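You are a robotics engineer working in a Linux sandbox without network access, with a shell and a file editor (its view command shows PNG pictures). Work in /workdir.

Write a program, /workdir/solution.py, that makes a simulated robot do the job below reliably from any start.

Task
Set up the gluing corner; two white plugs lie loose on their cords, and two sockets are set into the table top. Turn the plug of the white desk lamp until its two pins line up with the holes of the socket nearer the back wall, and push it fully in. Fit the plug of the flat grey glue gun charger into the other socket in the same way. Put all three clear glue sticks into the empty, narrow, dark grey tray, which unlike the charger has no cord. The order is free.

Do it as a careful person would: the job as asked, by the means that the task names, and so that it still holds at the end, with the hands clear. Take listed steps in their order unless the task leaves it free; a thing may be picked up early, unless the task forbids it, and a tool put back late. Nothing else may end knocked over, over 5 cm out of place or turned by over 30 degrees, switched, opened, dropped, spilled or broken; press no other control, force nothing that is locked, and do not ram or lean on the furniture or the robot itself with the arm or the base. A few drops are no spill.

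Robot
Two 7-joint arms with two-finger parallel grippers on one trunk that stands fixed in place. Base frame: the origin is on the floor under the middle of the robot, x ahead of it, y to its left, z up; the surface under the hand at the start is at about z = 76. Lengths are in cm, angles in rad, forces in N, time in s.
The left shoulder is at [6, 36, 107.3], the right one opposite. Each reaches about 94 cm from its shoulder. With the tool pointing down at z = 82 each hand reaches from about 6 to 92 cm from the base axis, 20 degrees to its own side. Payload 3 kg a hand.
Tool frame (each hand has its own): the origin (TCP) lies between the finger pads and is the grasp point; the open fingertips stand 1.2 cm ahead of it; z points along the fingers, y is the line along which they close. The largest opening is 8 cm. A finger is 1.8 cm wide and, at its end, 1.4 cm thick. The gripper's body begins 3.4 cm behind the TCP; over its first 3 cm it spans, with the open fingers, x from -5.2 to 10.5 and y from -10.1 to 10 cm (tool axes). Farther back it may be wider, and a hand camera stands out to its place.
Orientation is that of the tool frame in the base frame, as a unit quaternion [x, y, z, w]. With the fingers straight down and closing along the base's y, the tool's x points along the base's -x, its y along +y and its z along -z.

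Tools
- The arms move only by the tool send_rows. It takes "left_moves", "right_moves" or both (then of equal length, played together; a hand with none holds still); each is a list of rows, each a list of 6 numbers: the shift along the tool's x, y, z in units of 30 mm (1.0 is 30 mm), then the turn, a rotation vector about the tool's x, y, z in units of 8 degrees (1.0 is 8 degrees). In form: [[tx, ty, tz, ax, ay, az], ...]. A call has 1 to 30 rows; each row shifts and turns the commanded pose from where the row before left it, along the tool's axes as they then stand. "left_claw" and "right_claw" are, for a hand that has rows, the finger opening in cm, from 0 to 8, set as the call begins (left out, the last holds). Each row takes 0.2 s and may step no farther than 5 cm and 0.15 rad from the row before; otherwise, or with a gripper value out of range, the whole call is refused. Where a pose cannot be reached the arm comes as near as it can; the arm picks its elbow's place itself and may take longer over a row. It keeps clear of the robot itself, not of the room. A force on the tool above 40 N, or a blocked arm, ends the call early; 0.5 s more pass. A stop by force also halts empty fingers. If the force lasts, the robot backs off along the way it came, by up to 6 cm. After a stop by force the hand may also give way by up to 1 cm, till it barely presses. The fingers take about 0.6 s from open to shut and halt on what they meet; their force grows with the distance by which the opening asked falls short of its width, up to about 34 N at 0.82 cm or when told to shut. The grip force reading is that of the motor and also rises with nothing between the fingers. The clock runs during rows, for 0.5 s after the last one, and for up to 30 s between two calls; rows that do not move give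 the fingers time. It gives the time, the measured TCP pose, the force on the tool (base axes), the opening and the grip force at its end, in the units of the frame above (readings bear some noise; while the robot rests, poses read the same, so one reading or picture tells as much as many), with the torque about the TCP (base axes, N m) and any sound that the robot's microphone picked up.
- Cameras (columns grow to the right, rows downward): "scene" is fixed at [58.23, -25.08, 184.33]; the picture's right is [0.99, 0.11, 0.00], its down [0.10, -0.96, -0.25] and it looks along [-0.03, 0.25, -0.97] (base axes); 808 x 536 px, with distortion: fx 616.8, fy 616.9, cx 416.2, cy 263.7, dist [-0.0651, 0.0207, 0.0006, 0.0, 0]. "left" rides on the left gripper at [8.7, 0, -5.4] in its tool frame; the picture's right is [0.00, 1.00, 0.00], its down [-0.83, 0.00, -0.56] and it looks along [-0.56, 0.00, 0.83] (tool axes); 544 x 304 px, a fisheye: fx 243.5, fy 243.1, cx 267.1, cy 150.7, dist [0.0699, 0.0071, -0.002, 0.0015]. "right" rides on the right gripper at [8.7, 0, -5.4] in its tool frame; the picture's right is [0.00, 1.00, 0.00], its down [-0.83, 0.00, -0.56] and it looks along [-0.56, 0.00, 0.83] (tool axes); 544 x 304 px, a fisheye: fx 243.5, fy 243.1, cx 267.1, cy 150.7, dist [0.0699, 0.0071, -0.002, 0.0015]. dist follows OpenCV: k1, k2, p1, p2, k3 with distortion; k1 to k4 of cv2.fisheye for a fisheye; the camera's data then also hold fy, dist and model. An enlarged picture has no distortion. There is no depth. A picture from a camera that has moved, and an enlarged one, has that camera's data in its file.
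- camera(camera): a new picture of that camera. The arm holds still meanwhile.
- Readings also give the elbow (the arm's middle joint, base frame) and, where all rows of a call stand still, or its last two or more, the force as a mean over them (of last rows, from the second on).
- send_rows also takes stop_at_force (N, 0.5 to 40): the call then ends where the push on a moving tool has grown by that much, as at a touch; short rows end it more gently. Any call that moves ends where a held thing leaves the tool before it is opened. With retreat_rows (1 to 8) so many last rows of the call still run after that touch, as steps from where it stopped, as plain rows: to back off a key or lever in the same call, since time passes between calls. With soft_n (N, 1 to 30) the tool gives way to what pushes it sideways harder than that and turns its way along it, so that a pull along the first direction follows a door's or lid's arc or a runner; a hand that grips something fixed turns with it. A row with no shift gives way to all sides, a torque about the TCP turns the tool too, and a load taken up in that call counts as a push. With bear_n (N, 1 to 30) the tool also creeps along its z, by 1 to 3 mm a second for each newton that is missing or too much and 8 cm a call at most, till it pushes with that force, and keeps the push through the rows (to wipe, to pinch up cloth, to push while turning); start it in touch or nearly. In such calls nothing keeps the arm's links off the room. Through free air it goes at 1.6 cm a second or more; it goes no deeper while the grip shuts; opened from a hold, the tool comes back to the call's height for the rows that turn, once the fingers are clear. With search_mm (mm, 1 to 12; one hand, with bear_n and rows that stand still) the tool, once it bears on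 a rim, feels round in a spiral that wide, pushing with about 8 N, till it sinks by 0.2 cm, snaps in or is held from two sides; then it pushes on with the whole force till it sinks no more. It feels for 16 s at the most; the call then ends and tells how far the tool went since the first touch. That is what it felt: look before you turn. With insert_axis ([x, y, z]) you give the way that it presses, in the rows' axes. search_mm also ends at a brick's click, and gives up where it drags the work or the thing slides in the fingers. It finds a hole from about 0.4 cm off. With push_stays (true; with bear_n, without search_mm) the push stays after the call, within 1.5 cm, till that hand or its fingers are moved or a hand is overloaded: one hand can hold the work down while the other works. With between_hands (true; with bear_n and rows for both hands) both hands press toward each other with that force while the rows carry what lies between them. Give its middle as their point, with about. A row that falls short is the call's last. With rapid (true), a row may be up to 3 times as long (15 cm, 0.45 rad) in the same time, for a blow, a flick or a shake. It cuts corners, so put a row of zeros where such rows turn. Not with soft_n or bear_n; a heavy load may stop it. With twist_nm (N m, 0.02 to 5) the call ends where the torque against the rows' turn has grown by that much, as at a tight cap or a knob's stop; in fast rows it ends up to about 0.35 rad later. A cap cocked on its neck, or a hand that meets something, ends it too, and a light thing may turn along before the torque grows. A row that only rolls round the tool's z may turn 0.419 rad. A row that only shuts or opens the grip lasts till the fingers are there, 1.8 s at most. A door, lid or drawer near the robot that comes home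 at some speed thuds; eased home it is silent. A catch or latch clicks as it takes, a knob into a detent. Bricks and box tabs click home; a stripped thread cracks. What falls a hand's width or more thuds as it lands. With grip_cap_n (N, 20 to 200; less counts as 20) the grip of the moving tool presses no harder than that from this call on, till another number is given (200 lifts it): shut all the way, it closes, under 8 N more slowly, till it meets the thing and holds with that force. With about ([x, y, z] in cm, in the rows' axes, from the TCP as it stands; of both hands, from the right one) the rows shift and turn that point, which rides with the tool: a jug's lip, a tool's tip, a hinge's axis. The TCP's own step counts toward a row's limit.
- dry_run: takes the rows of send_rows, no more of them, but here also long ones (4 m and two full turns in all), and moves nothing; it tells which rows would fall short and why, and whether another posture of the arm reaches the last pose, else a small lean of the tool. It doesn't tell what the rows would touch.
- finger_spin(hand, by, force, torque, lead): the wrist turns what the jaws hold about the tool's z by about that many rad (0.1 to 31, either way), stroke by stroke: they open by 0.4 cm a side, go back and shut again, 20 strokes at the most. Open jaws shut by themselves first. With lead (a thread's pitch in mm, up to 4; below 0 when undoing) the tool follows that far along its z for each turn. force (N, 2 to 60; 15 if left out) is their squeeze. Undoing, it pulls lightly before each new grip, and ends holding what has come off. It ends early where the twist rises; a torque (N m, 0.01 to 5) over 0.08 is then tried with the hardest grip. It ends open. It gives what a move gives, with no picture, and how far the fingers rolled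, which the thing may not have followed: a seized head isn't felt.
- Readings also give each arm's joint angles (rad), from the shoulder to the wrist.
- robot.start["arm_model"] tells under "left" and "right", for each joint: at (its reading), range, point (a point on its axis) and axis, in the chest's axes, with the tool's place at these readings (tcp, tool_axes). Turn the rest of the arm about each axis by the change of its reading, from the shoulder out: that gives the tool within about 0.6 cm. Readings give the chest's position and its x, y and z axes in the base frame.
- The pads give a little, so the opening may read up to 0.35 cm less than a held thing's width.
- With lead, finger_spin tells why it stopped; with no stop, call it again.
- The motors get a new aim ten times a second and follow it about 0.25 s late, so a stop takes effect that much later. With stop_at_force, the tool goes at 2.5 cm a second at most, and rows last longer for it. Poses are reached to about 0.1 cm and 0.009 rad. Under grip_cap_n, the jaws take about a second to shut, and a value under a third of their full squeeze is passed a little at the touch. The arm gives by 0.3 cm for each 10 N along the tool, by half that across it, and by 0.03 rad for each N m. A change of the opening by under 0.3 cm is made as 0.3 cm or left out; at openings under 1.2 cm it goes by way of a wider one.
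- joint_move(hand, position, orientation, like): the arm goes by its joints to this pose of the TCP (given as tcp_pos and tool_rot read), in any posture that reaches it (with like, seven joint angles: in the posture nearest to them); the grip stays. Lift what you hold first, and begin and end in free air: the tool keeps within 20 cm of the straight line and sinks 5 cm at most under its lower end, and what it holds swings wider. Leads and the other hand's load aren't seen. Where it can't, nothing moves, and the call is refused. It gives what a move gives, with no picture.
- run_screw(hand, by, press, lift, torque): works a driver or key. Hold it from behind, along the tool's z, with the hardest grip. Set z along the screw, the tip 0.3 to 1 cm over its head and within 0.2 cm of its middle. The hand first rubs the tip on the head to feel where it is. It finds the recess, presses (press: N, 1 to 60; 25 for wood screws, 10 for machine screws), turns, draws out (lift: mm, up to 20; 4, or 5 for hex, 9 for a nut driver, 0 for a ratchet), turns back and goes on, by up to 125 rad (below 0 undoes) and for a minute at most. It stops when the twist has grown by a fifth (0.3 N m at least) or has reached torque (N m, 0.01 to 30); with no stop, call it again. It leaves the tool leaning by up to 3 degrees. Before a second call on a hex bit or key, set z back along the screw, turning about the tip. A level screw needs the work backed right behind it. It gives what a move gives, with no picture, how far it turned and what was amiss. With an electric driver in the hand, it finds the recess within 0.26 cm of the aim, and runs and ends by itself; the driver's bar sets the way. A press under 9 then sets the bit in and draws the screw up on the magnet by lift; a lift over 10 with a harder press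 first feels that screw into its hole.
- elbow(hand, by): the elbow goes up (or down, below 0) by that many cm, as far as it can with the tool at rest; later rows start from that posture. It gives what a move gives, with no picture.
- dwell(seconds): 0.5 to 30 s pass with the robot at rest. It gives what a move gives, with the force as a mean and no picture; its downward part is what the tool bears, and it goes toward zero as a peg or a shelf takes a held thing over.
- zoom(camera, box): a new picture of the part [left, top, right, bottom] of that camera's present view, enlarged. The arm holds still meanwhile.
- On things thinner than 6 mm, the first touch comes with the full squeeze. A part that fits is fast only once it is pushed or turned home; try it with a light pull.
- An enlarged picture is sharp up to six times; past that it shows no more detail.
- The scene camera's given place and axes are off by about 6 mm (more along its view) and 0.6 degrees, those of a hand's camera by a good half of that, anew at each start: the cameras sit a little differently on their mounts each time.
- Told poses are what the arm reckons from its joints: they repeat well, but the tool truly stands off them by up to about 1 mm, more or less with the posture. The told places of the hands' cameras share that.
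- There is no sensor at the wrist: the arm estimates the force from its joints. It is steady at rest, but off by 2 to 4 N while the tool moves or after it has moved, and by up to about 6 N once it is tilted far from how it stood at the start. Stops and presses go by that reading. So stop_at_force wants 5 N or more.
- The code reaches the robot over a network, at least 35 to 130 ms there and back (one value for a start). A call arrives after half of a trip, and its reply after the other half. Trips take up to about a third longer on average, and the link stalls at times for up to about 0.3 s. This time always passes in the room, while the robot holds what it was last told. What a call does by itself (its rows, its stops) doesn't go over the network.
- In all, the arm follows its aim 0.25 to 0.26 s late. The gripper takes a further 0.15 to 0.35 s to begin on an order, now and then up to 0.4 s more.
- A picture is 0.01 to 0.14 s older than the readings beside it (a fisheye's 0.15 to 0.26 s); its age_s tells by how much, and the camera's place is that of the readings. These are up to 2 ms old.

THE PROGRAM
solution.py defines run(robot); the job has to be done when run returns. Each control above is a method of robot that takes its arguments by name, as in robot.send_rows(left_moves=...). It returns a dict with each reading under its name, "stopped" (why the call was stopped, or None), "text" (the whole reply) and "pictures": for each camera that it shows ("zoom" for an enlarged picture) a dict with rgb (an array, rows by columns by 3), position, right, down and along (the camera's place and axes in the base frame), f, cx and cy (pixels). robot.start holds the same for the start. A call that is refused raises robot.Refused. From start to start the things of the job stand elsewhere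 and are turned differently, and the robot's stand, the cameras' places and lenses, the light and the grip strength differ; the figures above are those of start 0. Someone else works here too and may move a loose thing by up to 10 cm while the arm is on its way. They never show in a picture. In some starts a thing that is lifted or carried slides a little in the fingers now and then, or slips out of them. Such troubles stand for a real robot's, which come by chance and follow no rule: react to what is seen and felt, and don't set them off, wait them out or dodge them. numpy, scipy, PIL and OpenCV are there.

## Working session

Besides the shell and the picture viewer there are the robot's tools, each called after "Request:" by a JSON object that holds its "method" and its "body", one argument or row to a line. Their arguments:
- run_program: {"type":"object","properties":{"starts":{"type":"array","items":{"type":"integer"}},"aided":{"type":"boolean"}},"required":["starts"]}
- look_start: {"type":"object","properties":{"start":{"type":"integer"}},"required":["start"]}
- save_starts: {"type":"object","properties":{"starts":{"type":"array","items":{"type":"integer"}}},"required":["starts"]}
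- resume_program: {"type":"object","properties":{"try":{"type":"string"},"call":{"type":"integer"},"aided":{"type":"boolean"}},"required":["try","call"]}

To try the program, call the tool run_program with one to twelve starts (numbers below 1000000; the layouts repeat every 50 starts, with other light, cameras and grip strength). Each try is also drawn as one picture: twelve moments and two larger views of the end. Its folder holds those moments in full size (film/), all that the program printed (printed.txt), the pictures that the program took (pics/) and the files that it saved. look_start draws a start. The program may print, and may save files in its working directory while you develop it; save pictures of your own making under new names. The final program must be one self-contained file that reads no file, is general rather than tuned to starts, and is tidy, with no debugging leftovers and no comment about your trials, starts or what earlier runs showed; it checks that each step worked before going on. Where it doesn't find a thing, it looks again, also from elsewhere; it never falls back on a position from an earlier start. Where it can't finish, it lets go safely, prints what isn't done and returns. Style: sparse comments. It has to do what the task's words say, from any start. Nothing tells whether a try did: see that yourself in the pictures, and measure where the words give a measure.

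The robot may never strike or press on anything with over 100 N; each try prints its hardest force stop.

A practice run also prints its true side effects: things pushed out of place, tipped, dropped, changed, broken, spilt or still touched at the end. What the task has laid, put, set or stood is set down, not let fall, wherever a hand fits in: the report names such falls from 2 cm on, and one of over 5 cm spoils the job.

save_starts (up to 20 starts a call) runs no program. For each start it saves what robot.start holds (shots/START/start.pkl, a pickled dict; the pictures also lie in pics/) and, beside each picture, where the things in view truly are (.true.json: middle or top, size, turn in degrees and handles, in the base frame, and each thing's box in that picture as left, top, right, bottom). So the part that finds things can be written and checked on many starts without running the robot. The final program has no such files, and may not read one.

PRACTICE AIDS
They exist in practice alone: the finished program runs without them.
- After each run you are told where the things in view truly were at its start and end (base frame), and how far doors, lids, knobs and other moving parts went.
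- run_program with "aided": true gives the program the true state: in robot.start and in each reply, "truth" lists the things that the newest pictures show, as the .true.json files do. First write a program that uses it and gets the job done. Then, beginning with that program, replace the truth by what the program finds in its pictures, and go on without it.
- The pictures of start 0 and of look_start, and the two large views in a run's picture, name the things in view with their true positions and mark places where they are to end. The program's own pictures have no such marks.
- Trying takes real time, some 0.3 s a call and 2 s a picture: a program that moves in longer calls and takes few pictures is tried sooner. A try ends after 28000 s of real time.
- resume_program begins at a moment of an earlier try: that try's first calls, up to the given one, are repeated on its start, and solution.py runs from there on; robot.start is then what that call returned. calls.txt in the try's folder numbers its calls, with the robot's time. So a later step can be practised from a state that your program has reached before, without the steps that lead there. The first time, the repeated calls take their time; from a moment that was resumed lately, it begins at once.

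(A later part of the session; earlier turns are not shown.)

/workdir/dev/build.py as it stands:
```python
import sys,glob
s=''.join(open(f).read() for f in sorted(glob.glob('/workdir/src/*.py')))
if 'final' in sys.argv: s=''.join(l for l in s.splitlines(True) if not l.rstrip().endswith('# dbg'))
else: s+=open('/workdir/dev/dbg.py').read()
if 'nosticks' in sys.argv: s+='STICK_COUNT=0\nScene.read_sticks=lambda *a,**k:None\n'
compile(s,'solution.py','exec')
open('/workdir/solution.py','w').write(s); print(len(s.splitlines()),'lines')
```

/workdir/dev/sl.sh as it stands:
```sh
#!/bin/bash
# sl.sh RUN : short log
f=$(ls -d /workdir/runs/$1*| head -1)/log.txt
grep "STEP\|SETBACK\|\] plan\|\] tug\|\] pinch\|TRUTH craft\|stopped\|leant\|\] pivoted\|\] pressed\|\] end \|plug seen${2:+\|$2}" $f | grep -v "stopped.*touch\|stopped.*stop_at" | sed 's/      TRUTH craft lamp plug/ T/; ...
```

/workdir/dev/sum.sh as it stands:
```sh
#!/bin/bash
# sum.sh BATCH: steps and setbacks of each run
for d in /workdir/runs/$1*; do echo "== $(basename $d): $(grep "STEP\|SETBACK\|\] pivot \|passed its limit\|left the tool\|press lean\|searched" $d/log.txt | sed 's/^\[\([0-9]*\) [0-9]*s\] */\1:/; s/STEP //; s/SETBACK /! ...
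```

```bash
cd /workdir && cat src/h_plan.py; sed -n 296,306p src/j_job.py
```

```text
# ---------------------------------------------------------------- planning

BLOCKED = 50.0
HOVER = 7.0
TRANSIT_Z = TABLE_Z + 17
DIRECT = np.array([np.nan, np.nan, 0, 0])


class Block:
    """An upright box, its upright edges rounded, that the arms keep clear of."""

    def __init__(self, pose, low, high, rounding=0.0):
        self.pose = Pose(pose.world(np.add(low, high) / 2), pose.frame)
        self.half, self.rounding = np.subtract(high, low) / 2, rounding

    def distance(self, points):
        x, y, z = np.moveaxis(np.abs(self.pose.local(points)) - self.half, -1, 0)
        x, y = x + self.rounding, y + self.rounding
        flat = np.hypot(np.maximum(x, 0), np.maximum(y, 0)) + np.minimum(np.maximum(x, y), 0) - self.rounding
        return np.hypot(np.maximum(flat, 0), np.maximum(z, 0)) + np.minimum(np.maximum(flat, z), 0)


def clearance(blocks, centres, radii):
    """The least gap between each set of spheres and the table or a block."""
    gaps = centres[..., 2] - TABLE_Z
    for block in blocks:
        gaps = np.minimum(gaps, block.distance(centres))
    return gaps - radii


def hand_cost(blocks, centres, frames, gap, load=None):
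    """Grows as the hand comes near something, and is huge where it would touch."""
    balls, radii, body = hand_spheres(gap)
    if load is not None:
        balls = np.concatenate([np.broadcast_to(balls, (len(load), *balls.shape)), load[..., :3]], 1)
        radii = np.concatenate([radii, load[0, :, 3]])
    gaps = clearance(blocks, balls @ inv(frames) + centres[:, None], radii)
    return crowding(gaps[:, :body].min(1), 1.5) + crowding(gaps[:, body:].min(1), 0.4)


def crowding(gap, wanted):
    return 2 * np.maximum(1 - gap / wanted, 0) ** 2 + (gap < 0) * (BLOCKED - 20 * gap)


def play(chain, joints, paths, blocks, gap, load=None):
    """Runs paths through the arm model; returns their costs and the postures they end in."""
    effort, risk, miss = np.zeros((3, len(paths)))
    for leg, (a, b) in enumerate(zip(paths.swapaxes(0, 1)[:-1], paths.swapaxes(0, 1)[1:])):
        for point in np.linspace(a, b, step_count(a, b, 4.0, 0.22) + 1)[1:]:
            frames, before = waypoint_frame(point), joints
            joints, error = chain.track(joints, point[:, :3], frames)
            effort += np.abs(joints - before) @ [1, 1, 1, 1, 0.6, 0.6, 0.4]
            miss = np.maximum(miss, error)
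            if leg:
                cost = hand_cost(blocks, point[:, :3], frames, gap, load if leg < paths.shape[1] - 2 else None)
                risk = np.maximum(risk, cost + crowding(clearance(blocks, *chain.links(joints)).min(1), 2.5))
    limit = np.minimum(joints - chain.low, chain.high - joints).min(1)
    return 0.1 * effort + risk + 6 * np.maximum(0.25 - limit, 0) + (miss > 0.4) * (BLOCKED + miss), joints


def both_ways(turn):
    turn = wrap(turn)
    return turn, turn - 2 * np.pi * np.where(turn < 0, -1, 1)


def wrist_change(chain, starts, ends):
    """Roughly how far the last joint turns between two waypoints."""
    swing = bearing(ends[..., :3] - chain.shoulder) - bearing(starts[..., :3] - chain.shoulder)
    return wrap(swing) - (ends[..., 5] - starts[..., 5])


def routes(chain, joints, starts, goals, heights, blocks, gap, load=None, vias=DIRECT):
    """The best way from each start to its goal: up, across and down. Returns costs, postures, paths.

    An empty hand may turn either way round; a loaded one turns as its goal says. A via holds a place to pass,
    how far the turn there is ahead of half the whole turn, and an extra height at the start."""
    options, extra = [], []
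    turns = goals[:, 5] - starts[:, 5]
    turns = both_ways(turns) if load is None else [turns]
    for turn, (rank, height), inward in itertools.product(turns, enumerate(heights), (0, 1)):
        end = goals.copy()
        end[:, 5] = starts[:, 5] + turn
        up, over = starts.copy(), end.copy()
        up[:, 2] = np.maximum(starts[:, 2], height + vias[..., 3])
        over[:, 2] = np.maximum(end[:, 2], height)
        via = (up + over) / 2
        if inward:
            out = via[:, :2] - chain.shoulder[:2]
            via[:, :2] = chain.shoulder[:2] + unit(out) * np.clip(norm(out) - 6, 45, 62 if load is None else 90)[:, None]
            via[:, 5] = over[:, 5] if load is None else via[:, 5]
        via[:, :2] = np.where(np.isnan(vias[..., :2]), via[:, :2], vias[..., :2])
        via[:, 5] += vias[..., 2]
        options.append(np.stack([starts, up, via, over, end], 1))
        extra.append(np.full(len(starts), 0.3 * rank + 0.3 * inward))
    paths, costs = np.concatenate(options), np.concatenate(extra)
    owner = np.tile(np.arange(len(starts)), len(options))
    ends = joints[owner]
    likely = chain.overturn(ends[:, 6] + wrist_change(chain, paths[:, 0], paths[:, -1])) < 1.0
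    costs[~likely] = np.inf
    if likely.any():
        played, ends[likely] = play(chain, ends[likely], paths[likely], blocks, gap,
                                    None if load is None else load[owner[likely]])
        costs[likely] += played
    best = costs.reshape(len(options), -1).argmin(0) * len(starts) + np.arange(len(starts))
    return costs[best], ends[best], paths[best]


class Goal(Pose):
    """A place for a thing and the turn that leads there.

    A plug's goal belongs to an ending and, if the plug is pivoted there, has the way the tool's x must face."""

    def __init__(self, pose, cost, turn, ending=None, facing=(0, 0, 0), via=DIRECT):
        super().__init__(pose.centre, pose.frame)
        self.cost, self.turn, self.ending, self.facing = cost, turn, ending, np.array(facing, float)
        self.via = ending.via if ending else via


def goals_at(thing, pose, cost=0.0):
    turns = both_ways(pose.yaw - thing.yaw)
    return [Goal(pose, cost + 0.1 * turn ** 2, turn) for turn in turns]


def gathered(things, *names):
    return [np.array([getattr(thing, name) for thing in things], float) for name in names]


class Handling:
    """How a kind of thing is held: grasps in its own frame, finger openings, covering spheres, carrying heights."""

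    def __init__(self, grasps, opening, release, spheres, lifts):
        self.grasps, self.opening, self.release = grasps, opening, release
        self.spheres, self.lifts = np.array(spheres, float), lifts

    def load(self, centres, frames):
        """The covering spheres in the tool frames of these grasps."""
        balls = (self.spheres[:, :3] - centres[:, None]) @ frames
        return np.concatenate([balls, np.broadcast_to(self.spheres[:, 3:], (*balls.shape[:2], 1))], -1)


def tip_depth(pitch):
    """How far the fingertips reach below the TCP when the tool leans."""
    return 1.2 * np.cos(pitch) + 0.9 * abs(np.sin(pitch))


def pinches(axes, pitches, offsets, offset_cost, height):
    """Grasps along level axes of a thing, the TCP's height given by lean and offset; their score is a cost."""
    return [Pose(heading(axis) * offset + UP * height(pitch, offset), tool_frame(axis + flip, pitch),
                 1.5 * pitch ** 2 + offset_cost * abs(offset) ** 3)
            for axis in np.radians(axes) for flip in (0, np.pi) for pitch in np.radians(pitches) for offset in offsets]


FAR_LEANS = (0, 20, 32, 42, 52)
PLUG_SPHERES = [(0, 0, 0, 2.3), (0, 0, -2.2, 0.9), (0, -2.8, 0.15, 0.5)]
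END_PINCHES = [Pose(0.15 * UP - 1.8 * grasp.frame[:, 2], grasp.frame, 12.0)
               for grasp in pinches([0], np.r_[-85:-20:10, 25:90:10], [0], 0.0, lambda *_: 0.0)]
PLUG = Handling(pinches([90], (-30, -20, -10, 0, 10, 18, 25, 32, 39, 45, 51), (-1.5, -1.1, -0.6, 0, 0.6, 1.1, 1.5),
                        1.5, lambda pitch, offset: 0.7 - 0.25 * abs(offset)) + END_PINCHES,
                5.8, 4.8, PLUG_SPHERES, (82.5, 85.5))
PLUG_CORNERS = Handling(pinches([32, 45, 57, 90, 123, 135, 148], FAR_LEANS, (-1.0, 0, 1.0), 1.0, lambda *_: 0.4)
                        + [grasp for grasp in pinches([-15, 0, 15, 75, 90, 105], FAR_LEANS[2:], (-2.6, -2.1, 2.1, 2.6),
                                                      0.3, lambda *_: 0.5) if dot(grasp.centre, grasp.frame[:, 2]) < 0]
                        + [Pose(-back * grasp.frame[:, 2], grasp.frame, 1 + back ** 2) for back in (0.6, 1.4, 2.1)
                           for grasp in pinches([72, 90, 108], (62, 72, 82, 92, 102), [0], 0.0, lambda *_: 0.0)],
                        6.6, 6.6, PLUG_SPHERES, (80.5, 83.5))
PLUG_FALLEN = Handling([Pose(np.zeros(3), rot([0, side * roll, 0])).carrying(grasp) for side in (-1, 1)
                        for roll, offsets in ((0.4, [0]), (0.6, [0]), (0.75, [0]), (0.9, [0]), (1.57, [-1.3, 1.3]))
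                        for grasp in pinches([75, 90, 105], (-20, *FAR_LEANS), offsets, 1.0, lambda *_: 0.5)]
                       + [Pose(grasp.centre, grasp.frame) for grasp in END_PINCHES],
                       5.8, 5.2, PLUG_SPHERES[:1], (81.5, 84.5))
CORD = Handling(pinches([-30, 0, 30], FAR_LEANS, [0], 0.0, lambda *_: 0.0), 3.6, 3.0, [(0, 0, 0, 0.3)], (78.5, 80.0))
STICK = Handling(pinches([0], (-15, 0, 15, 30, 42), (-3.5, -2, 0, 2, 3.5), 0.06,
                         lambda pitch, offset: tip_depth(pitch) - 0.22),
                 2.6, 1.2, [(x, 0, 0, 0.4) for x in (-4.7, -2.3, 2.3, 4.7)], (81.3, 85.0, 92.0))
STICK_NARROW, STICK_ASKEW = (Handling(STICK.grasps, opening, STICK.release, STICK.spheres, STICK.lifts)
                             for opening in (1.5, 5.0))
LEANS, MOST_LEAN = np.radians(np.arange(-24, 49, 3.0)), np.radians(53)


def stretch_cost(spare):
    cost = 2 * np.maximum(1 - spare / 4, 0) ** 2 + 6 * np.maximum(1 - spare / 0.9, 0) ** 2
    return np.where(spare > -0.2, cost, np.inf)


def standing_cost(arm, blocks, centres, frames, gap):
    costs = stretch_cost(arm.chain.spare_reach(centres, frames))
    costs[frames[:, 2, 2] > -np.cos(MOST_LEAN)] = np.inf
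    near = costs < BLOCKED
    if near.any():
        costs[near] += hand_cost(blocks, centres[near], frames[near], gap)
    return costs


def lean_costs(arm, blocks, points, facing):
    """The tool's frames for all leans, facing one way, and the cost of each at each of some close points."""
    frames = tool_frame(np.full(len(LEANS), bearing(facing)), LEANS)
    room = hand_cost(blocks, np.tile(points.mean(0), (len(LEANS), 1)), frames, PLUG.release)
    return frames, 1.5 * LEANS ** 2 + room + stretch_cost(arm.chain.spare_reach(points[:, None], frames))


def placings(arm, blocks, handling, grasps, starts, goals):
    """For each grasp, held at its start, and each goal: the cost of being there and the tool's waypoint."""
    centres, frames, costs, turns, facings = gathered(goals, "centre", "frame", "cost", "turn", "facing")
    grasp_centres, grasp_frames = gathered(grasps, "centre", "frame")
    centres, frames = centres + turned(frames, grasp_centres[:, None]), frames @ grasp_frames[:, None]
    places = waypoint(centres, frames)
    places[..., 5] = starts[:, 5:] + turns + wrap(places[..., 5] - starts[:, 5:] - turns)
    wrist = arm.joints[6] + wrist_change(arm.chain, arm.point, starts)
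    middle = (arm.chain.low[6] + arm.chain.high[6]) / 2
    wrist = (middle + wrap(wrist - middle))[:, None] + wrist_change(arm.chain, starts[:, None], places)
    facing = dot(frames[..., 0], facings) >= 0.5 * norm(facings)
    costs = np.where(facing & (arm.chain.overturn(wrist) < 0.7), costs, np.inf)
    for k, goal in enumerate(goals):
        if goal.facing.any():
            costs[:, k] += lean_costs(arm, blocks, goal.ending.seat.world(grasp_centres), goal.facing)[1].min(1)
    open_ = costs < BLOCKED
    costs[open_] += standing_cost(arm, blocks, centres[open_] + 0.4 * UP, frames[open_], handling.release)
    return costs, places


def pairings(arm, blocks, handling, thing, goals, skew=0.0, container=()):
    """The grasps that can be taken, with their waypoints, and their costs and waypoints at each goal."""
    centres, frames, costs = gathered(handling.grasps, "centre", "frame", "score")
    centres, frames = thing.world(centres), yawed(skew) @ thing.frame @ frames
    costs += standing_cost(arm, [*blocks, *container], centres, frames, handling.opening)
    costs += 0.2 * max(-arm.side * thing.centre[1] - 0.2 * thing.centre[0], 0)
    open_ = np.flatnonzero(costs < BLOCKED)
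    if not len(open_):
        return [], np.zeros((0, 6)), np.zeros((0, len(goals))), None
    grasps, picks = [handling.grasps[k] for k in open_], waypoint(centres[open_], frames[open_])
    there, places = placings(arm, blocks, handling, grasps, picks, goals)
    return grasps, picks, costs[open_, None] + there, places


Plan = collections.namedtuple("Plan", "cost arm handling grasp skew goal")


def plan_move(arms, blocks, handling, thing, goals, skews=(0.0,), limit=BLOCKED, container=()):
    """The best plan for moving a thing, or None.

    Fingers that close at a skew turn the thing square. The container's blocks count only at the grasp."""
    best = Plan(limit, None, None, None, None, None)
    for skew, arm in itertools.product(skews, arms):
        grasps, picks, costs, places = pairings(arm, blocks, handling, thing, goals, skew, container)
        costs = costs + 20 * skew ** 2 + (skew != 0)
        order = np.argsort(costs, axis=None)
        for first in range(0, min(240, len(order)), 40):
            g, k = np.unravel_index(order[first:first + 40], costs.shape)
            hopeful = costs[g, k] + 0.5 < best.cost
            if not hopeful.any():
                break
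            g, k = g[hopeful], k[hopeful]
            used, which = np.unique(g, return_inverse=True)
            coming, joints, _ = plan_travel(arm, blocks, picks[used], handling.opening)
            total = costs[g, k] + coming[which]
            open_ = total < best.cost
            if not open_.any():
                continue
            g, k = g[open_], k[open_]
            load = handling.load(*gathered([grasps[i] for i in g], "centre", "frame"))
            total = total[open_] + routes(arm.chain, joints[which[open_]], picks[g], places[g, k], handling.lifts,
                                          blocks, handling.release, load, gathered(goals, "via")[0][k])[0]
            i = total.argmin()
            if total[i] < best.cost:
                best = Plan(total[i], arm, handling, grasps[g[i]], skew, goals[k[i]])
    return best if best.arm else None


def plan_carry(arm, blocks, handling, grasp, goals):
    """The best goal for a thing that is held, and the path of the tool there."""
    (costs,), (ends,) = placings(arm, blocks, handling, [grasp], arm.point[None], goals)
    k = np.argsort(costs)[:32]
    k = k[costs[k] < BLOCKED]
    if not len(k):
        return None, None
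    load = np.repeat(handling.load(grasp.centre[None], grasp.frame[None]), len(k), 0)
    ways, _, paths = routes(arm.chain, np.tile(arm.joints, (len(k), 1)), np.tile(arm.point, (len(k), 1)),
                            ends[k], handling.lifts, blocks, handling.release, load, gathered(goals, "via")[0][k])
    best = (costs[k] + ways).argmin()
    if costs[k[best]] + ways[best] > 20: dump("carry", joints=arm.joints, name=arm.name, tool=arm.pose, path=paths[best], load=load[0], blocks=[(b.pose, b.half, b.rounding) for b in blocks])  # dbg
    note("carry cost", costs[k[best]], ways[best], "turn", np.degrees(paths[best, -1, 5] - paths[best, 0, 5]))  # dbg
    return (goals[k[best]], paths[best]) if costs[k[best]] + ways[best] < BLOCKED else (None, None)


def room_for_elbow(arm, blocks, target):
    """Whether the arm gets to a nearby pose about as freely with its elbow raised."""
    path = [arm.point, arm.point, near_turn(waypoint(target.centre, target.frame), arm.point)]
    postures = np.array([arm.joints, arm.chain.elbow_raised(arm.joints)])
    (kept, raised), _ = play(arm.chain, postures, np.array([path, path]), blocks, arm.gap)
    note("elbow", postures, kept, raised)  # dbg
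    return raised < kept + 0.7


def plan_press(arm, blocks, top):
    """The tool's pose with its shut fingertips on a plug's top, and the place of their lowest edge in its frame."""
    azimuths, leans, insets = (part.ravel() for part in np.meshgrid(
        np.arange(24) * np.pi / 12, np.radians(np.arange(-18, 49, 6)), (0, 0.5, 1.0, 1.4)))
    frames, tips = tool_frame(azimuths, leans), np.stack([-0.8 * np.sign(leans), 0 * leans, 0 * leans + 1.2], -1)
    centres = top + insets[:, None] * unit((arm.chain.shoulder - top) * [1, 1, 0]) - turned(frames, tips)
    costs = leans ** 2 + 4 * insets + standing_cost(arm, blocks, centres - 0.5 * UP, frames, 0.0)
    k = np.argsort(costs)[:60]
    costs = costs[k] + plan_travel(arm, blocks, waypoint(centres[k], frames[k]), 0.0)[0]
    best = k[costs.argmin()]
    return (Pose(centres[best], frames[best]), tips[best]) if costs.min() < BLOCKED else (None, None)


def plan_travel(arm, blocks, targets, gap):
    """Costs, end postures and paths of the empty hand going to each of these waypoints."""
    near = norm((targets[:, :3] - arm.pose.centre)[:, :2]).min() < 6
    heights = (TABLE_Z + 9, TRANSIT_Z) if near else (TRANSIT_Z, TRANSIT_Z + 9)
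    return routes(arm.chain, np.tile(arm.joints, (len(targets), 1)), np.tile(arm.point, (len(targets), 1)),
                  targets, heights, blocks, gap)


        for arm in self.rig.arms:
            if arm.pose.centre[2] < TABLE_Z + 8:
                arm.go(arm.pose.centre + HOVER * UP, pace=0.5)

    # -- plugs

    def plug_goals(self, endings, plug):
        """The ways for a plug into its socket: upright, a little aslant, or pivoted at the plate's edge first."""
        outward, across, _ = self.scene.table.frame.T
        goals = []
        for ending in endings:
```

```bash
cd /workdir && python3 dev/build.py
```

```text
2710 lines
```

Request:
{"method": "run_program", "body": {
  "starts": [609,649,636,602],
  "aided": true
}}

```text
start 609: the program ran to its end; ended at 358 s after 173 calls; force stops 0; side effects: gun dock tipped; picture: runs/058_start609/film.png
truly, at the start (base frame, cm): glue gun charger plug middle [50.3, -7.0, 78.1], turned -146.0 degrees; socket middle [73.8, -31.9, 75.8], turned -129.0 degrees; craft lamp plug middle [96.1, -38.8, 78.1], turned 124.0 degrees; socket middle [88.9, -44.1, 75.8], turned -129.0 degrees; hot glue stick middle [69.6, 40.6, 76.3], turned -97.0 degrees; glue stick tray top [65.6, 5.7, 76.2], turned -51.0 degrees; hot glue stick middle [41.8, 6.8, 76.3], turned -132.0 degrees; hot glue stick middle [62.0, 23.3, 76.3], turned -5.0 degrees; glue stick tray middle [65.6, 5.7, 76.9], turned -51.0 degrees; glue gun charger middle [54.0, -21.0, 77.0], turned 107.0 degrees; glue gun charger cord middle [48.9, -7.4, 76.9]; polishing cloth middle [49.2, -58.5, 88.3], its own corners [[47.5, -40.3, 88.3], [31.5, -59.5, 88.3], [50.7, -75.9, 88.3], [66.7, -56.7, 88.4]], 100% lying open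; spray paint button middle [73.3, -61.1, 104.4], slid to -0.0 (shut 0.0, open 0.2); silver spray paint middle [73.3, -61.1, 95.8], turned -129.0 degrees; silicone glue mat middle [87.8, 11.5, 76.1], turned -126.0 degrees; glue gun trigger middle [86.2, 42.5, 83.6], slid to -0.0 (shut 0.0, open 0.8)
truly, at the end (base frame, cm): glue gun charger plug middle [73.8, -31.9, 77.2], turned -129.0 degrees; socket middle [73.8, -31.9, 75.8], turned -129.0 degrees; craft lamp plug middle [89.0, -44.1, 77.2], turned 51.0 degrees; socket middle [88.9, -44.1, 75.8], turned -129.0 degrees; hot glue stick middle [64.8, 5.3, 76.6], turned -52.0 degrees; glue stick tray top [65.5, 5.5, 76.2], turned -51.0 degrees; hot glue stick middle [64.2, 4.3, 76.6], turned -53.0 degrees; hot glue stick middle [66.2, 6.2, 76.6], turned -51.0 degrees; polishing cloth middle [49.2, -58.5, 88.3], its own corners [[47.5, -40.3, 88.3], [31.5, -59.5, 88.3], [50.7, -75.9, 88.3], [66.7, -56.7, 88.4]], 100% lying open; spray bottle trigger middle [66.1, -68.5, 110.5], turned to -0.0 degrees (shut 0.0, open 20.0); spray bottle middle [63.8, -71.3, 101.5], turned -129.0 degrees; spray paint button middle [73.3, -61.1, 104.4], slid to -0.0 (shut 0.0, open 0.2); silver spray paint middle [73.3, -61.1, 95.8], turned -129.0 degrees; acrylic ice crystal middle [52.2, -85.9, 104.5], turned -165.0 degrees; thread spool middle [52.4, -85.9, 98.6], turned 31.0 degrees; top craft chest drawer middle [38.9, -74.4, 74.9], slid to -0.0 (shut 0.0, open 34.3)
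truly, parts that move: spray paint button slides from 0 (shut) to 2 (open) mm: -0 at the start, -0 to -0 on the way, -0 at the end; glue gun trigger slides from 0 (shut) to 8 (open) mm: -0 at the start, -0 to -0 on the way, -0 at the end; lamp key slides from 0 (shut) to 2 (open) mm: -0 at the start, -0 to -0 on the way, -0 at the end; spray bottle trigger turns from 0 (shut) to 20 (open) degrees: -0 at the start, -0 to -0 on the way, -0 at the end; top craft chest drawer slides from 0 (shut) to 343 (open) mm: 0 at the start, 0 to 0 on the way, -0 at the end; second left findings cabinet drawer slides from 0 (shut) to 125 (open) mm: 0 at the start, 0 to 0 on the way, 0 at the end; glue gun switch slides from 0 (shut) to 7 (open) mm: 0 at the start, 0 to 0 on the way, 0 at the end; top left findings cabinet drawer slides from 0 (shut) to 125 (open) mm: 0 at the start, 0 to 0 on the way, 0 at the end
Setback (charger): the thing is stuck

start 649: the program ran to its end; ended at 306 s after 165 calls; force stops 0; side effects: none; picture: runs/058_start649/film.png
truly, at the start (base frame, cm): glue gun charger plug middle [71.0, -11.3, 78.1], turned 175.0 degrees; socket middle [75.9, -18.6, 75.8], turned -86.0 degrees; craft lamp plug middle [76.8, 3.4, 78.0], turned -83.0 degrees; socket middle [95.4, -17.3, 75.8], turned -86.0 degrees; hot glue stick middle [42.0, 2.8, 76.3], turned 12.0 degrees; glue stick tray top [28.6, 16.1, 76.2], turned -93.0 degrees; hot glue stick middle [52.2, -20.8, 76.3], turned 21.0 degrees; hot glue stick middle [44.7, 12.8, 76.3], turned 66.0 degrees; lamp arm middle [83.7, 28.7, 117.2], turned to -60.0 degrees (shut -60.0, open 60.0); silicone glue mat middle [56.9, 22.9, 76.1], turned -84.0 degrees; glue gun charger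 middle [61.8, -1.4, 77.0], turned -86.0 degrees; glue gun charger cord middle [67.0, -7.0, 79.1]; lamp key middle [86.0, 7.1, 78.0], slid to -0.0 (shut 0.0, open 0.2); craft lamp cord middle [81.0, 0.1, 76.8]; plain butterfly candle holder middle [86.0, 27.2, 81.4], turned -94.0 degrees; craft lamp middle [90.8, 7.5, 95.9], turned -86.0 degrees
truly, at the end (base frame, cm): glue gun charger plug middle [75.9, -18.5, 77.2], turned -86.0 degrees; socket middle [75.9, -18.6, 75.8], turned -86.0 degrees; craft lamp plug middle [95.4, -17.3, 77.2], turned 94.0 degrees; socket middle [95.4, -17.3, 75.8], turned -86.0 degrees; hot glue stick middle [29.0, 16.0, 76.6], turned 87.0 degrees; glue stick tray top [28.8, 16.1, 76.2], turned -93.0 degrees; hot glue stick middle [26.9, 16.5, 76.5], turned 83.0 degrees; hot glue stick middle [27.9, 16.0, 76.6], turned 86.0 degrees; cordless glue gun middle [34.9, 42.8, 82.4], turned -86.0 degrees; jewelled butterfly candle holder middle [55.9, 57.6, 77.8], turned 158.0 degrees; three-stone rhinestone strip middle [48.2, 62.1, 76.1], turned -140.0 degrees; four-stone rhinestone strip middle [50.6, 65.0, 76.1], turned 109.0 degrees; four-stone rhinestone strip middle [51.1, 65.4, 76.1], turned 111.0 degrees; four-stone rhinestone strip middle [51.6, 65.6, 76.1], turned 109.0 degrees; three-stone rhinestone strip middle [50.0, 66.8, 76.1], turned 116.0 degrees; three-stone rhinestone strip middle [52.2, 65.6, 76.1], turned 110.0 degrees
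truly, parts that move: lamp arm turns from -60 (shut) to 60 (open) degrees: -60 at the start, -60 to -60 on the way, -60 at the end; lamp key slides from 0 (shut) to 2 (open) mm: -0 at the start, -0 to -0 on the way, -0 at the end; spray paint button slides from 0 (shut) to 2 (open) mm: -0 at the start, -0 to -0 on the way, -0 at the end; glue gun switch slides from 0 (shut) to 7 (open) mm: 0 at the start, 0 to 0 on the way, 0 at the end

start 636: the program ran to its end; ended at 258 s after 150 calls; force stops 0; side effects: none; picture: runs/058_start636/film.png
truly, at the start (base frame, cm): glue gun charger plug middle [75.3, -9.7, 78.1], turned -119.0 degrees; socket middle [71.1, -25.4, 75.8], turned -92.0 degrees; craft lamp plug middle [78.0, -23.0, 78.1], turned -97.0 degrees; socket middle [90.5, -26.0, 75.8], turned -92.0 degrees; hot glue stick middle [25.2, 23.7, 76.3], turned -5.0 degrees; glue stick tray top [24.3, 9.5, 76.2], turned -12.0 degrees; hot glue stick middle [28.9, -4.0, 76.3], turned 120.0 degrees; hot glue stick middle [40.3, 3.6, 76.3], turned -2.0 degrees; silicone glue mat middle [56.0, 17.7, 76.1], turned -89.0 degrees; lamp arm middle [83.3, 20.9, 117.2], turned to -60.0 degrees (shut -60.0, open 60.0); glue gun charger middle [58.6, -7.0, 77.0], turned -92.0 degrees; polishing cloth middle [67.7, -61.5, 88.3], its own corners [[55.2, -48.0, 88.3], [54.1, -72.9, 88.3], [79.3, -74.4, 88.3], [80.4, -49.5, 88.4]], 100% lying open; glue gun charger cord middle [65.4, -11.0, 77.6]; spray paint button middle [88.4, -48.9, 104.4], slid to -0.0 (shut 0.0, open 0.2); silver spray paint middle [88.4, -48.9, 95.8], turned -92.0 degrees; glue gun trigger middle [36.0, 41.3, 83.6], slid to -0.0 (shut 0.0, open 0.8)
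truly, at the end (base frame, cm): glue gun charger plug middle [71.1, -25.4, 77.2], turned -92.0 degrees; socket middle [71.1, -25.4, 75.8], turned -92.0 degrees; craft lamp plug middle [90.5, -26.0, 77.2], turned -91.0 degrees; socket middle [90.5, -26.0, 75.8], turned -92.0 degrees; hot glue stick middle [24.1, 11.7, 76.6], turned -7.0 degrees; glue stick tray top [24.3, 9.9, 76.2], turned -12.0 degrees; hot glue stick middle [24.2, 8.8, 76.6], turned 170.0 degrees; hot glue stick middle [24.6, 9.6, 76.6], turned -9.0 degrees; glue gun switch middle [36.1, 43.3, 89.1], slid to 0.0 (shut 0.0, open 0.7); glue gun trigger middle [36.0, 41.3, 83.6], slid to -0.0 (shut 0.0, open 0.8); cordless glue gun middle [36.0, 39.5, 82.4], turned -92.0 degrees; three-stone rhinestone strip middle [51.0, 57.5, 76.1], turned -146.0 degrees; jewelled butterfly candle holder middle [58.3, 52.3, 77.8], turned 152.0 degrees; four-stone rhinestone strip middle [53.7, 60.2, 76.1], turned 104.0 degrees; four-stone rhinestone strip middle [54.2, 60.5, 76.1], turned 106.0 degrees; three-stone rhinestone strip middle [53.2, 62.0, 76.1], turned 110.0 degrees
truly, parts that move: lamp arm turns from -60 (shut) to 60 (open) degrees: -60 at the start, -60 to -60 on the way, -60 at the end; spray paint button slides from 0 (shut) to 2 (open) mm: -0 at the start, -0 to -0 on the way, -0 at the end; glue gun trigger slides from 0 (shut) to 8 (open) mm: -0 at the start, -0 to -0 on the way, -0 at the end; lamp key slides from 0 (shut) to 2 (open) mm: -0 at the start, -0 to -0 on the way, -0 at the end; glue gun switch slides from 0 (shut) to 7 (open) mm: 0 at the start, 0 to 0 on the way, 0 at the end

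start 602: the program ran to its end; ended at 635 s after 279 calls; force stops 2, the hardest at 44 N; side effects: none; picture: runs/058_start602/film.png
truly, at the start (base frame, cm): glue gun charger plug middle [79.3, -26.6, 78.1], turned 95.0 degrees; socket middle [71.6, -22.1, 75.8], turned -97.0 degrees; craft lamp plug middle [92.2, -16.7, 78.1], turned -158.0 degrees; socket middle [90.9, -24.3, 75.8], turned -97.0 degrees; hot glue stick middle [29.6, 26.9, 76.3], turned 158.0 degrees; glue stick tray top [38.2, 4.5, 76.2], turned 117.0 degrees; hot glue stick middle [29.0, -8.4, 76.3], turned -57.0 degrees; hot glue stick middle [25.9, 5.3, 76.3], turned 130.0 degrees; silicone glue mat middle [60.3, 22.1, 76.1], turned -94.0 degrees; lamp arm middle [87.8, 23.0, 117.2], turned to -60.0 degrees (shut -60.0, open 60.0); polishing cloth middle [65.0, -57.7, 88.3], its own corners [[53.8, -43.2, 88.3], [50.5, -67.9, 88.3], [75.5, -71.6, 88.3], [78.8, -46.9, 88.4]], 100% lying open; plain butterfly candle holder middle [89.7, 21.1, 81.4], turned -105.0 degrees; lamp key middle [86.1, 1.4, 78.0], slid to -0.0 (shut 0.0, open 0.2); silver spray paint middle [86.8, -47.0, 95.8], turned -97.0 degrees; spray paint button middle [86.8, -47.0, 104.4], slid to -0.0 (shut 0.0, open 0.2); craft lamp middle [90.9, 0.8, 95.9], turned -97.0 degrees
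truly, at the end (base frame, cm): glue gun charger plug middle [71.6, -22.0, 77.2], turned 83.0 degrees; socket middle [71.6, -22.1, 75.8], turned -97.0 degrees; craft lamp plug middle [63.8, -21.6, 78.0], turned 70.0 degrees; socket middle [90.9, -24.3, 75.8], turned -97.0 degrees; hot glue stick middle [39.8, 5.5, 76.6], turned 118.0 degrees; glue stick tray top [38.4, 4.6, 76.2], turned 117.0 degrees; hot glue stick middle [37.1, 4.2, 76.6], turned -61.0 degrees; hot glue stick middle [38.4, 5.0, 76.6], turned 118.0 degrees; glue gun switch middle [42.7, 49.4, 89.1], slid to 0.0 (shut 0.0, open 0.7); glue gun trigger middle [42.5, 47.5, 83.6], slid to -0.0 (shut 0.0, open 0.8); cordless glue gun middle [42.3, 45.6, 82.4], turned -97.0 degrees; craft lamp cord middle [66.5, -21.0, 81.1]; glue stick tray middle [38.4, 4.6, 76.9], turned 117.0 degrees; glue gun charger middle [70.8, -8.2, 77.0], turned -72.0 degrees; lamp key middle [77.3, -10.1, 79.7], slid to -0.0 (shut 0.0, open 0.2); three-stone rhinestone strip middle [58.9, 62.2, 76.1], turned -151.0 degrees
truly, parts that move: lamp arm turns from -60 (shut) to 60 (open) degrees: -60 at the start, -60 to -59.2 on the way, -59.2 at the end; lamp key slides from 0 (shut) to 2 (open) mm: -0 at the start, -0 to -0 on the way, -0 at the end; spray paint button slides from 0 (shut) to 2 (open) mm: -0 at the start, -0 to -0 on the way, -0 at the end; glue gun switch slides from 0 (shut) to 7 (open) mm: 0 at the start, 0 to 0 on the way, 0 at the end; glue gun trigger slides from 0 (shut) to 8 (open) mm: -0 at the start, -0 to -0 on the way, -0 at the end
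Setback (lamp): the thing cannot be carried there in this grasp
Setback (lamp): the arm met something on its way
Setback (charger): the arm met something on its way
Setback (lamp): the plug is not where it was
Not done: the lamp's plug is not in its socket
```

```bash
cd /workdir && dev/sum.sh 058; dev/sl.sh 058_start609; echo; dev/sl.sh 058_start602
```

```text
== 058_start602: 19:sticks 70:charger 106:lamp 127:lamp 140:!the thing cannot be carried there in this grasp 150:lamp 151:40N 151:!the arm met something on its way 166:searched (-62 8) False 172:searched (-62 40) False 177:searched (-38 40) False 183:searched (-38 8) False 183:charger 184:44N 184:!the arm met something on its way 195:charger 239:searched (-62 8) True 239:lamp 241:!the plug is not where it was 262:searched (-62 8) False 267:searched (-62 40) False 273:searched (-38 40) False 278:searched (-38 8) False 
Not done: the lamp's plug is not in its socket
== 058_start609: 17:sticks 68:lamp 93:press 117:charger 124:SLIP 124:!the thing is stuck 136:charger 
== 058_start636: 19:sticks 69:lamp 110:charger 
== 058_start649: 18:sticks 68:lamp 76:pivot 99:press 126:charger 
[17]  T err [0.20 0.01 0.04] z 78.10 yaw err -0.09 tilt 2.55 true 0
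[17] STEP sticks
[17] plan left 1.46 grasp [0.00 0.00 1.17] 15.00 skew 0.00 goal [-49.26 25.19 -0.20] turn -45.37
[20] plan left 1.18 grasp [0.00 0.00 1.17] 15.00 skew 0.00 goal [-49.26 25.19 -0.20] turn -45.37
[31] plan 1.66 grasp [0.00 0.00 1.27] 30.00 skew 0.00 goal [-49.52 23.23 0.55] turn 81.13
[34] plan 1.22 grasp [0.00 0.00 1.27] 30.00 skew 0.00 goal [-49.52 23.23 0.55] turn 81.13
[44] plan left 2.23 grasp [0.00 0.00 1.27] 30.00 skew 0.00 goal [-49.06 24.23 0.55] turn 42.55
[47] plan left 2.02 grasp [2.00 0.00 1.27] 30.00 skew 0.00 goal [-49.06 24.23 0.55] turn 42.55
[68]  T err [0.20 0.01 0.06] z 78.10 yaw err 0.10 tilt 2.40 true 0
[68] STEP lamp
[68] plan 15.20 grasp [0.71 0.71 0.40] 42.00 skew 0.00 goal [-3.65 9.28 2.20] turn 0.00
[71] plug seen [-0.18 -0.10 -0.24] 0.53 1.67
[71]  T err [-0.04 -0.06 -0.19] z 78.10 yaw err -0.20 tilt 1.67 true 0
[71] plan 12.96 grasp [0.00 0.60 0.55] 51.00 skew -22.00 goal [0.00 0.00 1.20] turn -72.41
[75]  T err [-0.04 -0.01 -0.12] z 78.20 yaw err 0.47 tilt 0.81 true 1
[77]  T err [-0.09 0.08 -0.16] z 80.60 yaw err -0.60 tilt 3.07 true 1
[80]  T err [0.02 -0.04 -0.15] z 82.30 yaw err -0.26 tilt 3.76 true 4
[82]  T err [0.04 0.01 -0.17] z 80.70 yaw err -0.02 tilt 2.28 true 5
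[91]  T err [0.05 0.05 -0.11] z 78.00 yaw err -0.04 tilt 1.23 true 3
[91] end 1.16 [-2.97 -0.02 3.30] False
[104] pressed [0.05 -0.14 0.05] True
[107]  T err [-0.07 0.01 -0.13] z 77.20 yaw err 0.33 tilt 0.00 true 0
[116]  T err [-0.05 0.01 -0.05] z 77.20 yaw err 0.39 tilt 0.00 true 0
[117] STEP charger
[117] plan 1.08 grasp [0.00 0.00 0.70] 10.00 skew 0.00 goal [-19.50 0.00 1.20] turn 16.84
[119] plug seen [0.08 0.13 -0.03] 0.60 11.71
[119] plan 0.77 grasp [0.00 0.00 0.70] 10.00 skew 0.00 goal [-19.50 0.00 1.20] turn 17.04
[124]     row 3 (right hand): the held thing left the tool; the commanded pose is now the measured one
[124] SETBACK the thing is stuck
[135]  T err [-0.05 0.01 -0.05] z 77.20 yaw err 0.39 tilt 0.00 true 0
[136] STEP charger
[136] plan 1.03 grasp [0.00 0.00 0.70] 0.00 skew 0.00 goal [-19.50 0.00 1.20] turn 18.47
[138] plug seen [0.11 0.10 0.05] 0.58 11.03
[138] plan 0.67 grasp [0.00 0.00 0.70] 0.00 skew 0.00 goal [-19.50 0.00 1.20] turn 18.48
[153]     row 6  changed by as much as was asked; the commanded pose now l
[154]     row 2 (right hand): it sank and bears again, or is held from two sides; the commanded pose is now t
[161] end 1.93 [8.95 1.40 -0.95] True
[171]  T err [-0.05 0.01 -0.05] z 77.20 yaw err 0.39 tilt 0.00 true 0

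[18]  T err [-0.07 -0.08 0.14] z 78.10 yaw err 0.87 tilt 4.29 true 1
[19] STEP sticks
[19] plan left 1.32 grasp [0.00 0.00 1.27] 30.00 skew 0.00 goal [-54.40 22.79 -0.20] turn -40.44
[22] plan left 1.21 grasp [0.00 0.00 1.27] 30.00 skew 0.00 goal [-54.40 22.79 -0.20] turn -41.30
[33] plan 1.41 grasp [0.00 0.00 1.27] 30.00 skew 0.00 goal [-56.35 22.01 0.55] turn -6.51
[36] plan 1.05 grasp [0.00 0.00 1.27] 30.00 skew 0.00 goal [-56.35 22.01 0.55] turn -6.51
[47] plan 1.16 grasp [0.00 0.00 1.27] 30.00 skew 0.00 goal [-55.38 22.59 0.55] turn -13.26
[49] plan 0.98 grasp [0.00 0.00 1.27] 30.00 skew 0.00 goal [-55.38 22.59 0.55] turn -13.26
[70]  T err [-0.06 -0.07 0.10] z 78.10 yaw err 1.12 tilt 4.57 true 1
[70] STEP charger
[70] plan 1.43 grasp [0.00 0.00 0.70] 18.00 skew 0.00 goal [-19.50 0.00 1.20] turn -12.19
[72] plug seen [-0.01 0.04 0.18] 0.46 2.43
[72] plan 0.82 grasp [0.00 0.00 0.70] 10.00 skew 0.00 goal [-19.50 0.00 1.20] turn -12.09
[86]     row 8  changed by as much as was asked; the commanded pose now l
[94] end 1.86 [6.14 2.75 0.52] True
[106]  T err [-0.04 -0.09 0.09] z 78.10 yaw err -2.17 tilt 4.20 true 1
[106] STEP lamp
[106] plan 14.67 grasp [0.00 0.00 0.40] 42.00 skew 0.00 goal [-8.56 6.54 2.20] turn 30.00
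[108] plug seen [-0.05 0.19 0.04] 0.40 5.16
[108]  T err [-0.17 0.14 0.13] z 78.10 yaw err -0.15 tilt 5.16 true 1
[108] plan 14.01 grasp [0.00 0.00 0.40] 42.00 skew 0.00 goal [-8.63 6.72 2.19] turn 30.00
[127]  T err [-0.08 -0.08 -0.08] z 77.70 yaw err 0.26 tilt 39.95 true 39
[127] STEP lamp
[127] plan 18.94 grasp [-0.00 -0.57 0.19] 72.00 skew 0.00 goal [-10.66 5.95 1.48] turn -30.00
[129] plug seen [-0.06 0.09 0.24] 0.39 34.46
[129]  T err [-0.09 -0.04 0.11] z 77.70 yaw err 1.12 tilt 34.46 true 39
[129] plan 20.48 grasp [-0.00 -1.50 0.32] 51.00 skew 22.00 goal [0.26 -0.00 1.19] turn 21.67
[133]  T err [-0.08 0.01 0.15] z 77.70 yaw err -0.12 tilt 39.67 true 39
[135]  T err [-0.16 0.11 0.08] z 80.10 yaw err -0.25 tilt 40.01 true 39
[140] SETBACK the thing cannot be carried there in this grasp
[150]  T err [8.71 0.95 -3.49] z 81.70 yaw err -157.39 tilt 5.27 true 136
[150] STEP lamp
[150] plan 3.40 grasp [0.00 0.60 0.55] -20.00 skew 0.00 goal [0.00 0.00 1.20] turn -183.23
[151]     row 28  passed its limit at 40 N (the readings are from after th
[151] SETBACK the arm met something on its way
[183] STEP charger
[183] plan 0.91 grasp [0.00 0.00 0.70] 0.00 skew 0.00 goal [-19.50 0.00 1.20] turn -182.56
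[184]     row 24  passed its limit at 44 N (the readings are from after th
[184] SETBACK the arm met something on its way
[195] STEP charger
[195] plan 0.94 grasp [0.00 0.00 0.70] 0.00 skew 0.00 goal [-19.50 0.00 1.20] turn -0.02
[197] plug seen [-0.14 -0.07 -0.10] 0.39 0.00
[197] plan 0.43 grasp [0.00 0.00 0.70] 0.00 skew 0.00 goal [-19.50 0.00 1.20] turn -0.40
[213]     row 7  changed by as much as was asked; the commanded pose now l
[222] end 1.81 [9.96 3.29 -3.73] True
[239] STEP lamp
[239] plan 2.01 grasp [0.00 0.00 0.70] 39.00 skew 0.00 goal [0.00 0.00 1.20] turn 172.43
[241] plug seen [1.16 0.18 -0.94] 0.22 90.20
[241]  T err [-0.10 0.09 0.08] z 78.00 yaw err 0.69 tilt 90.20 true 90
[241] SETBACK the plug is not where it was
```

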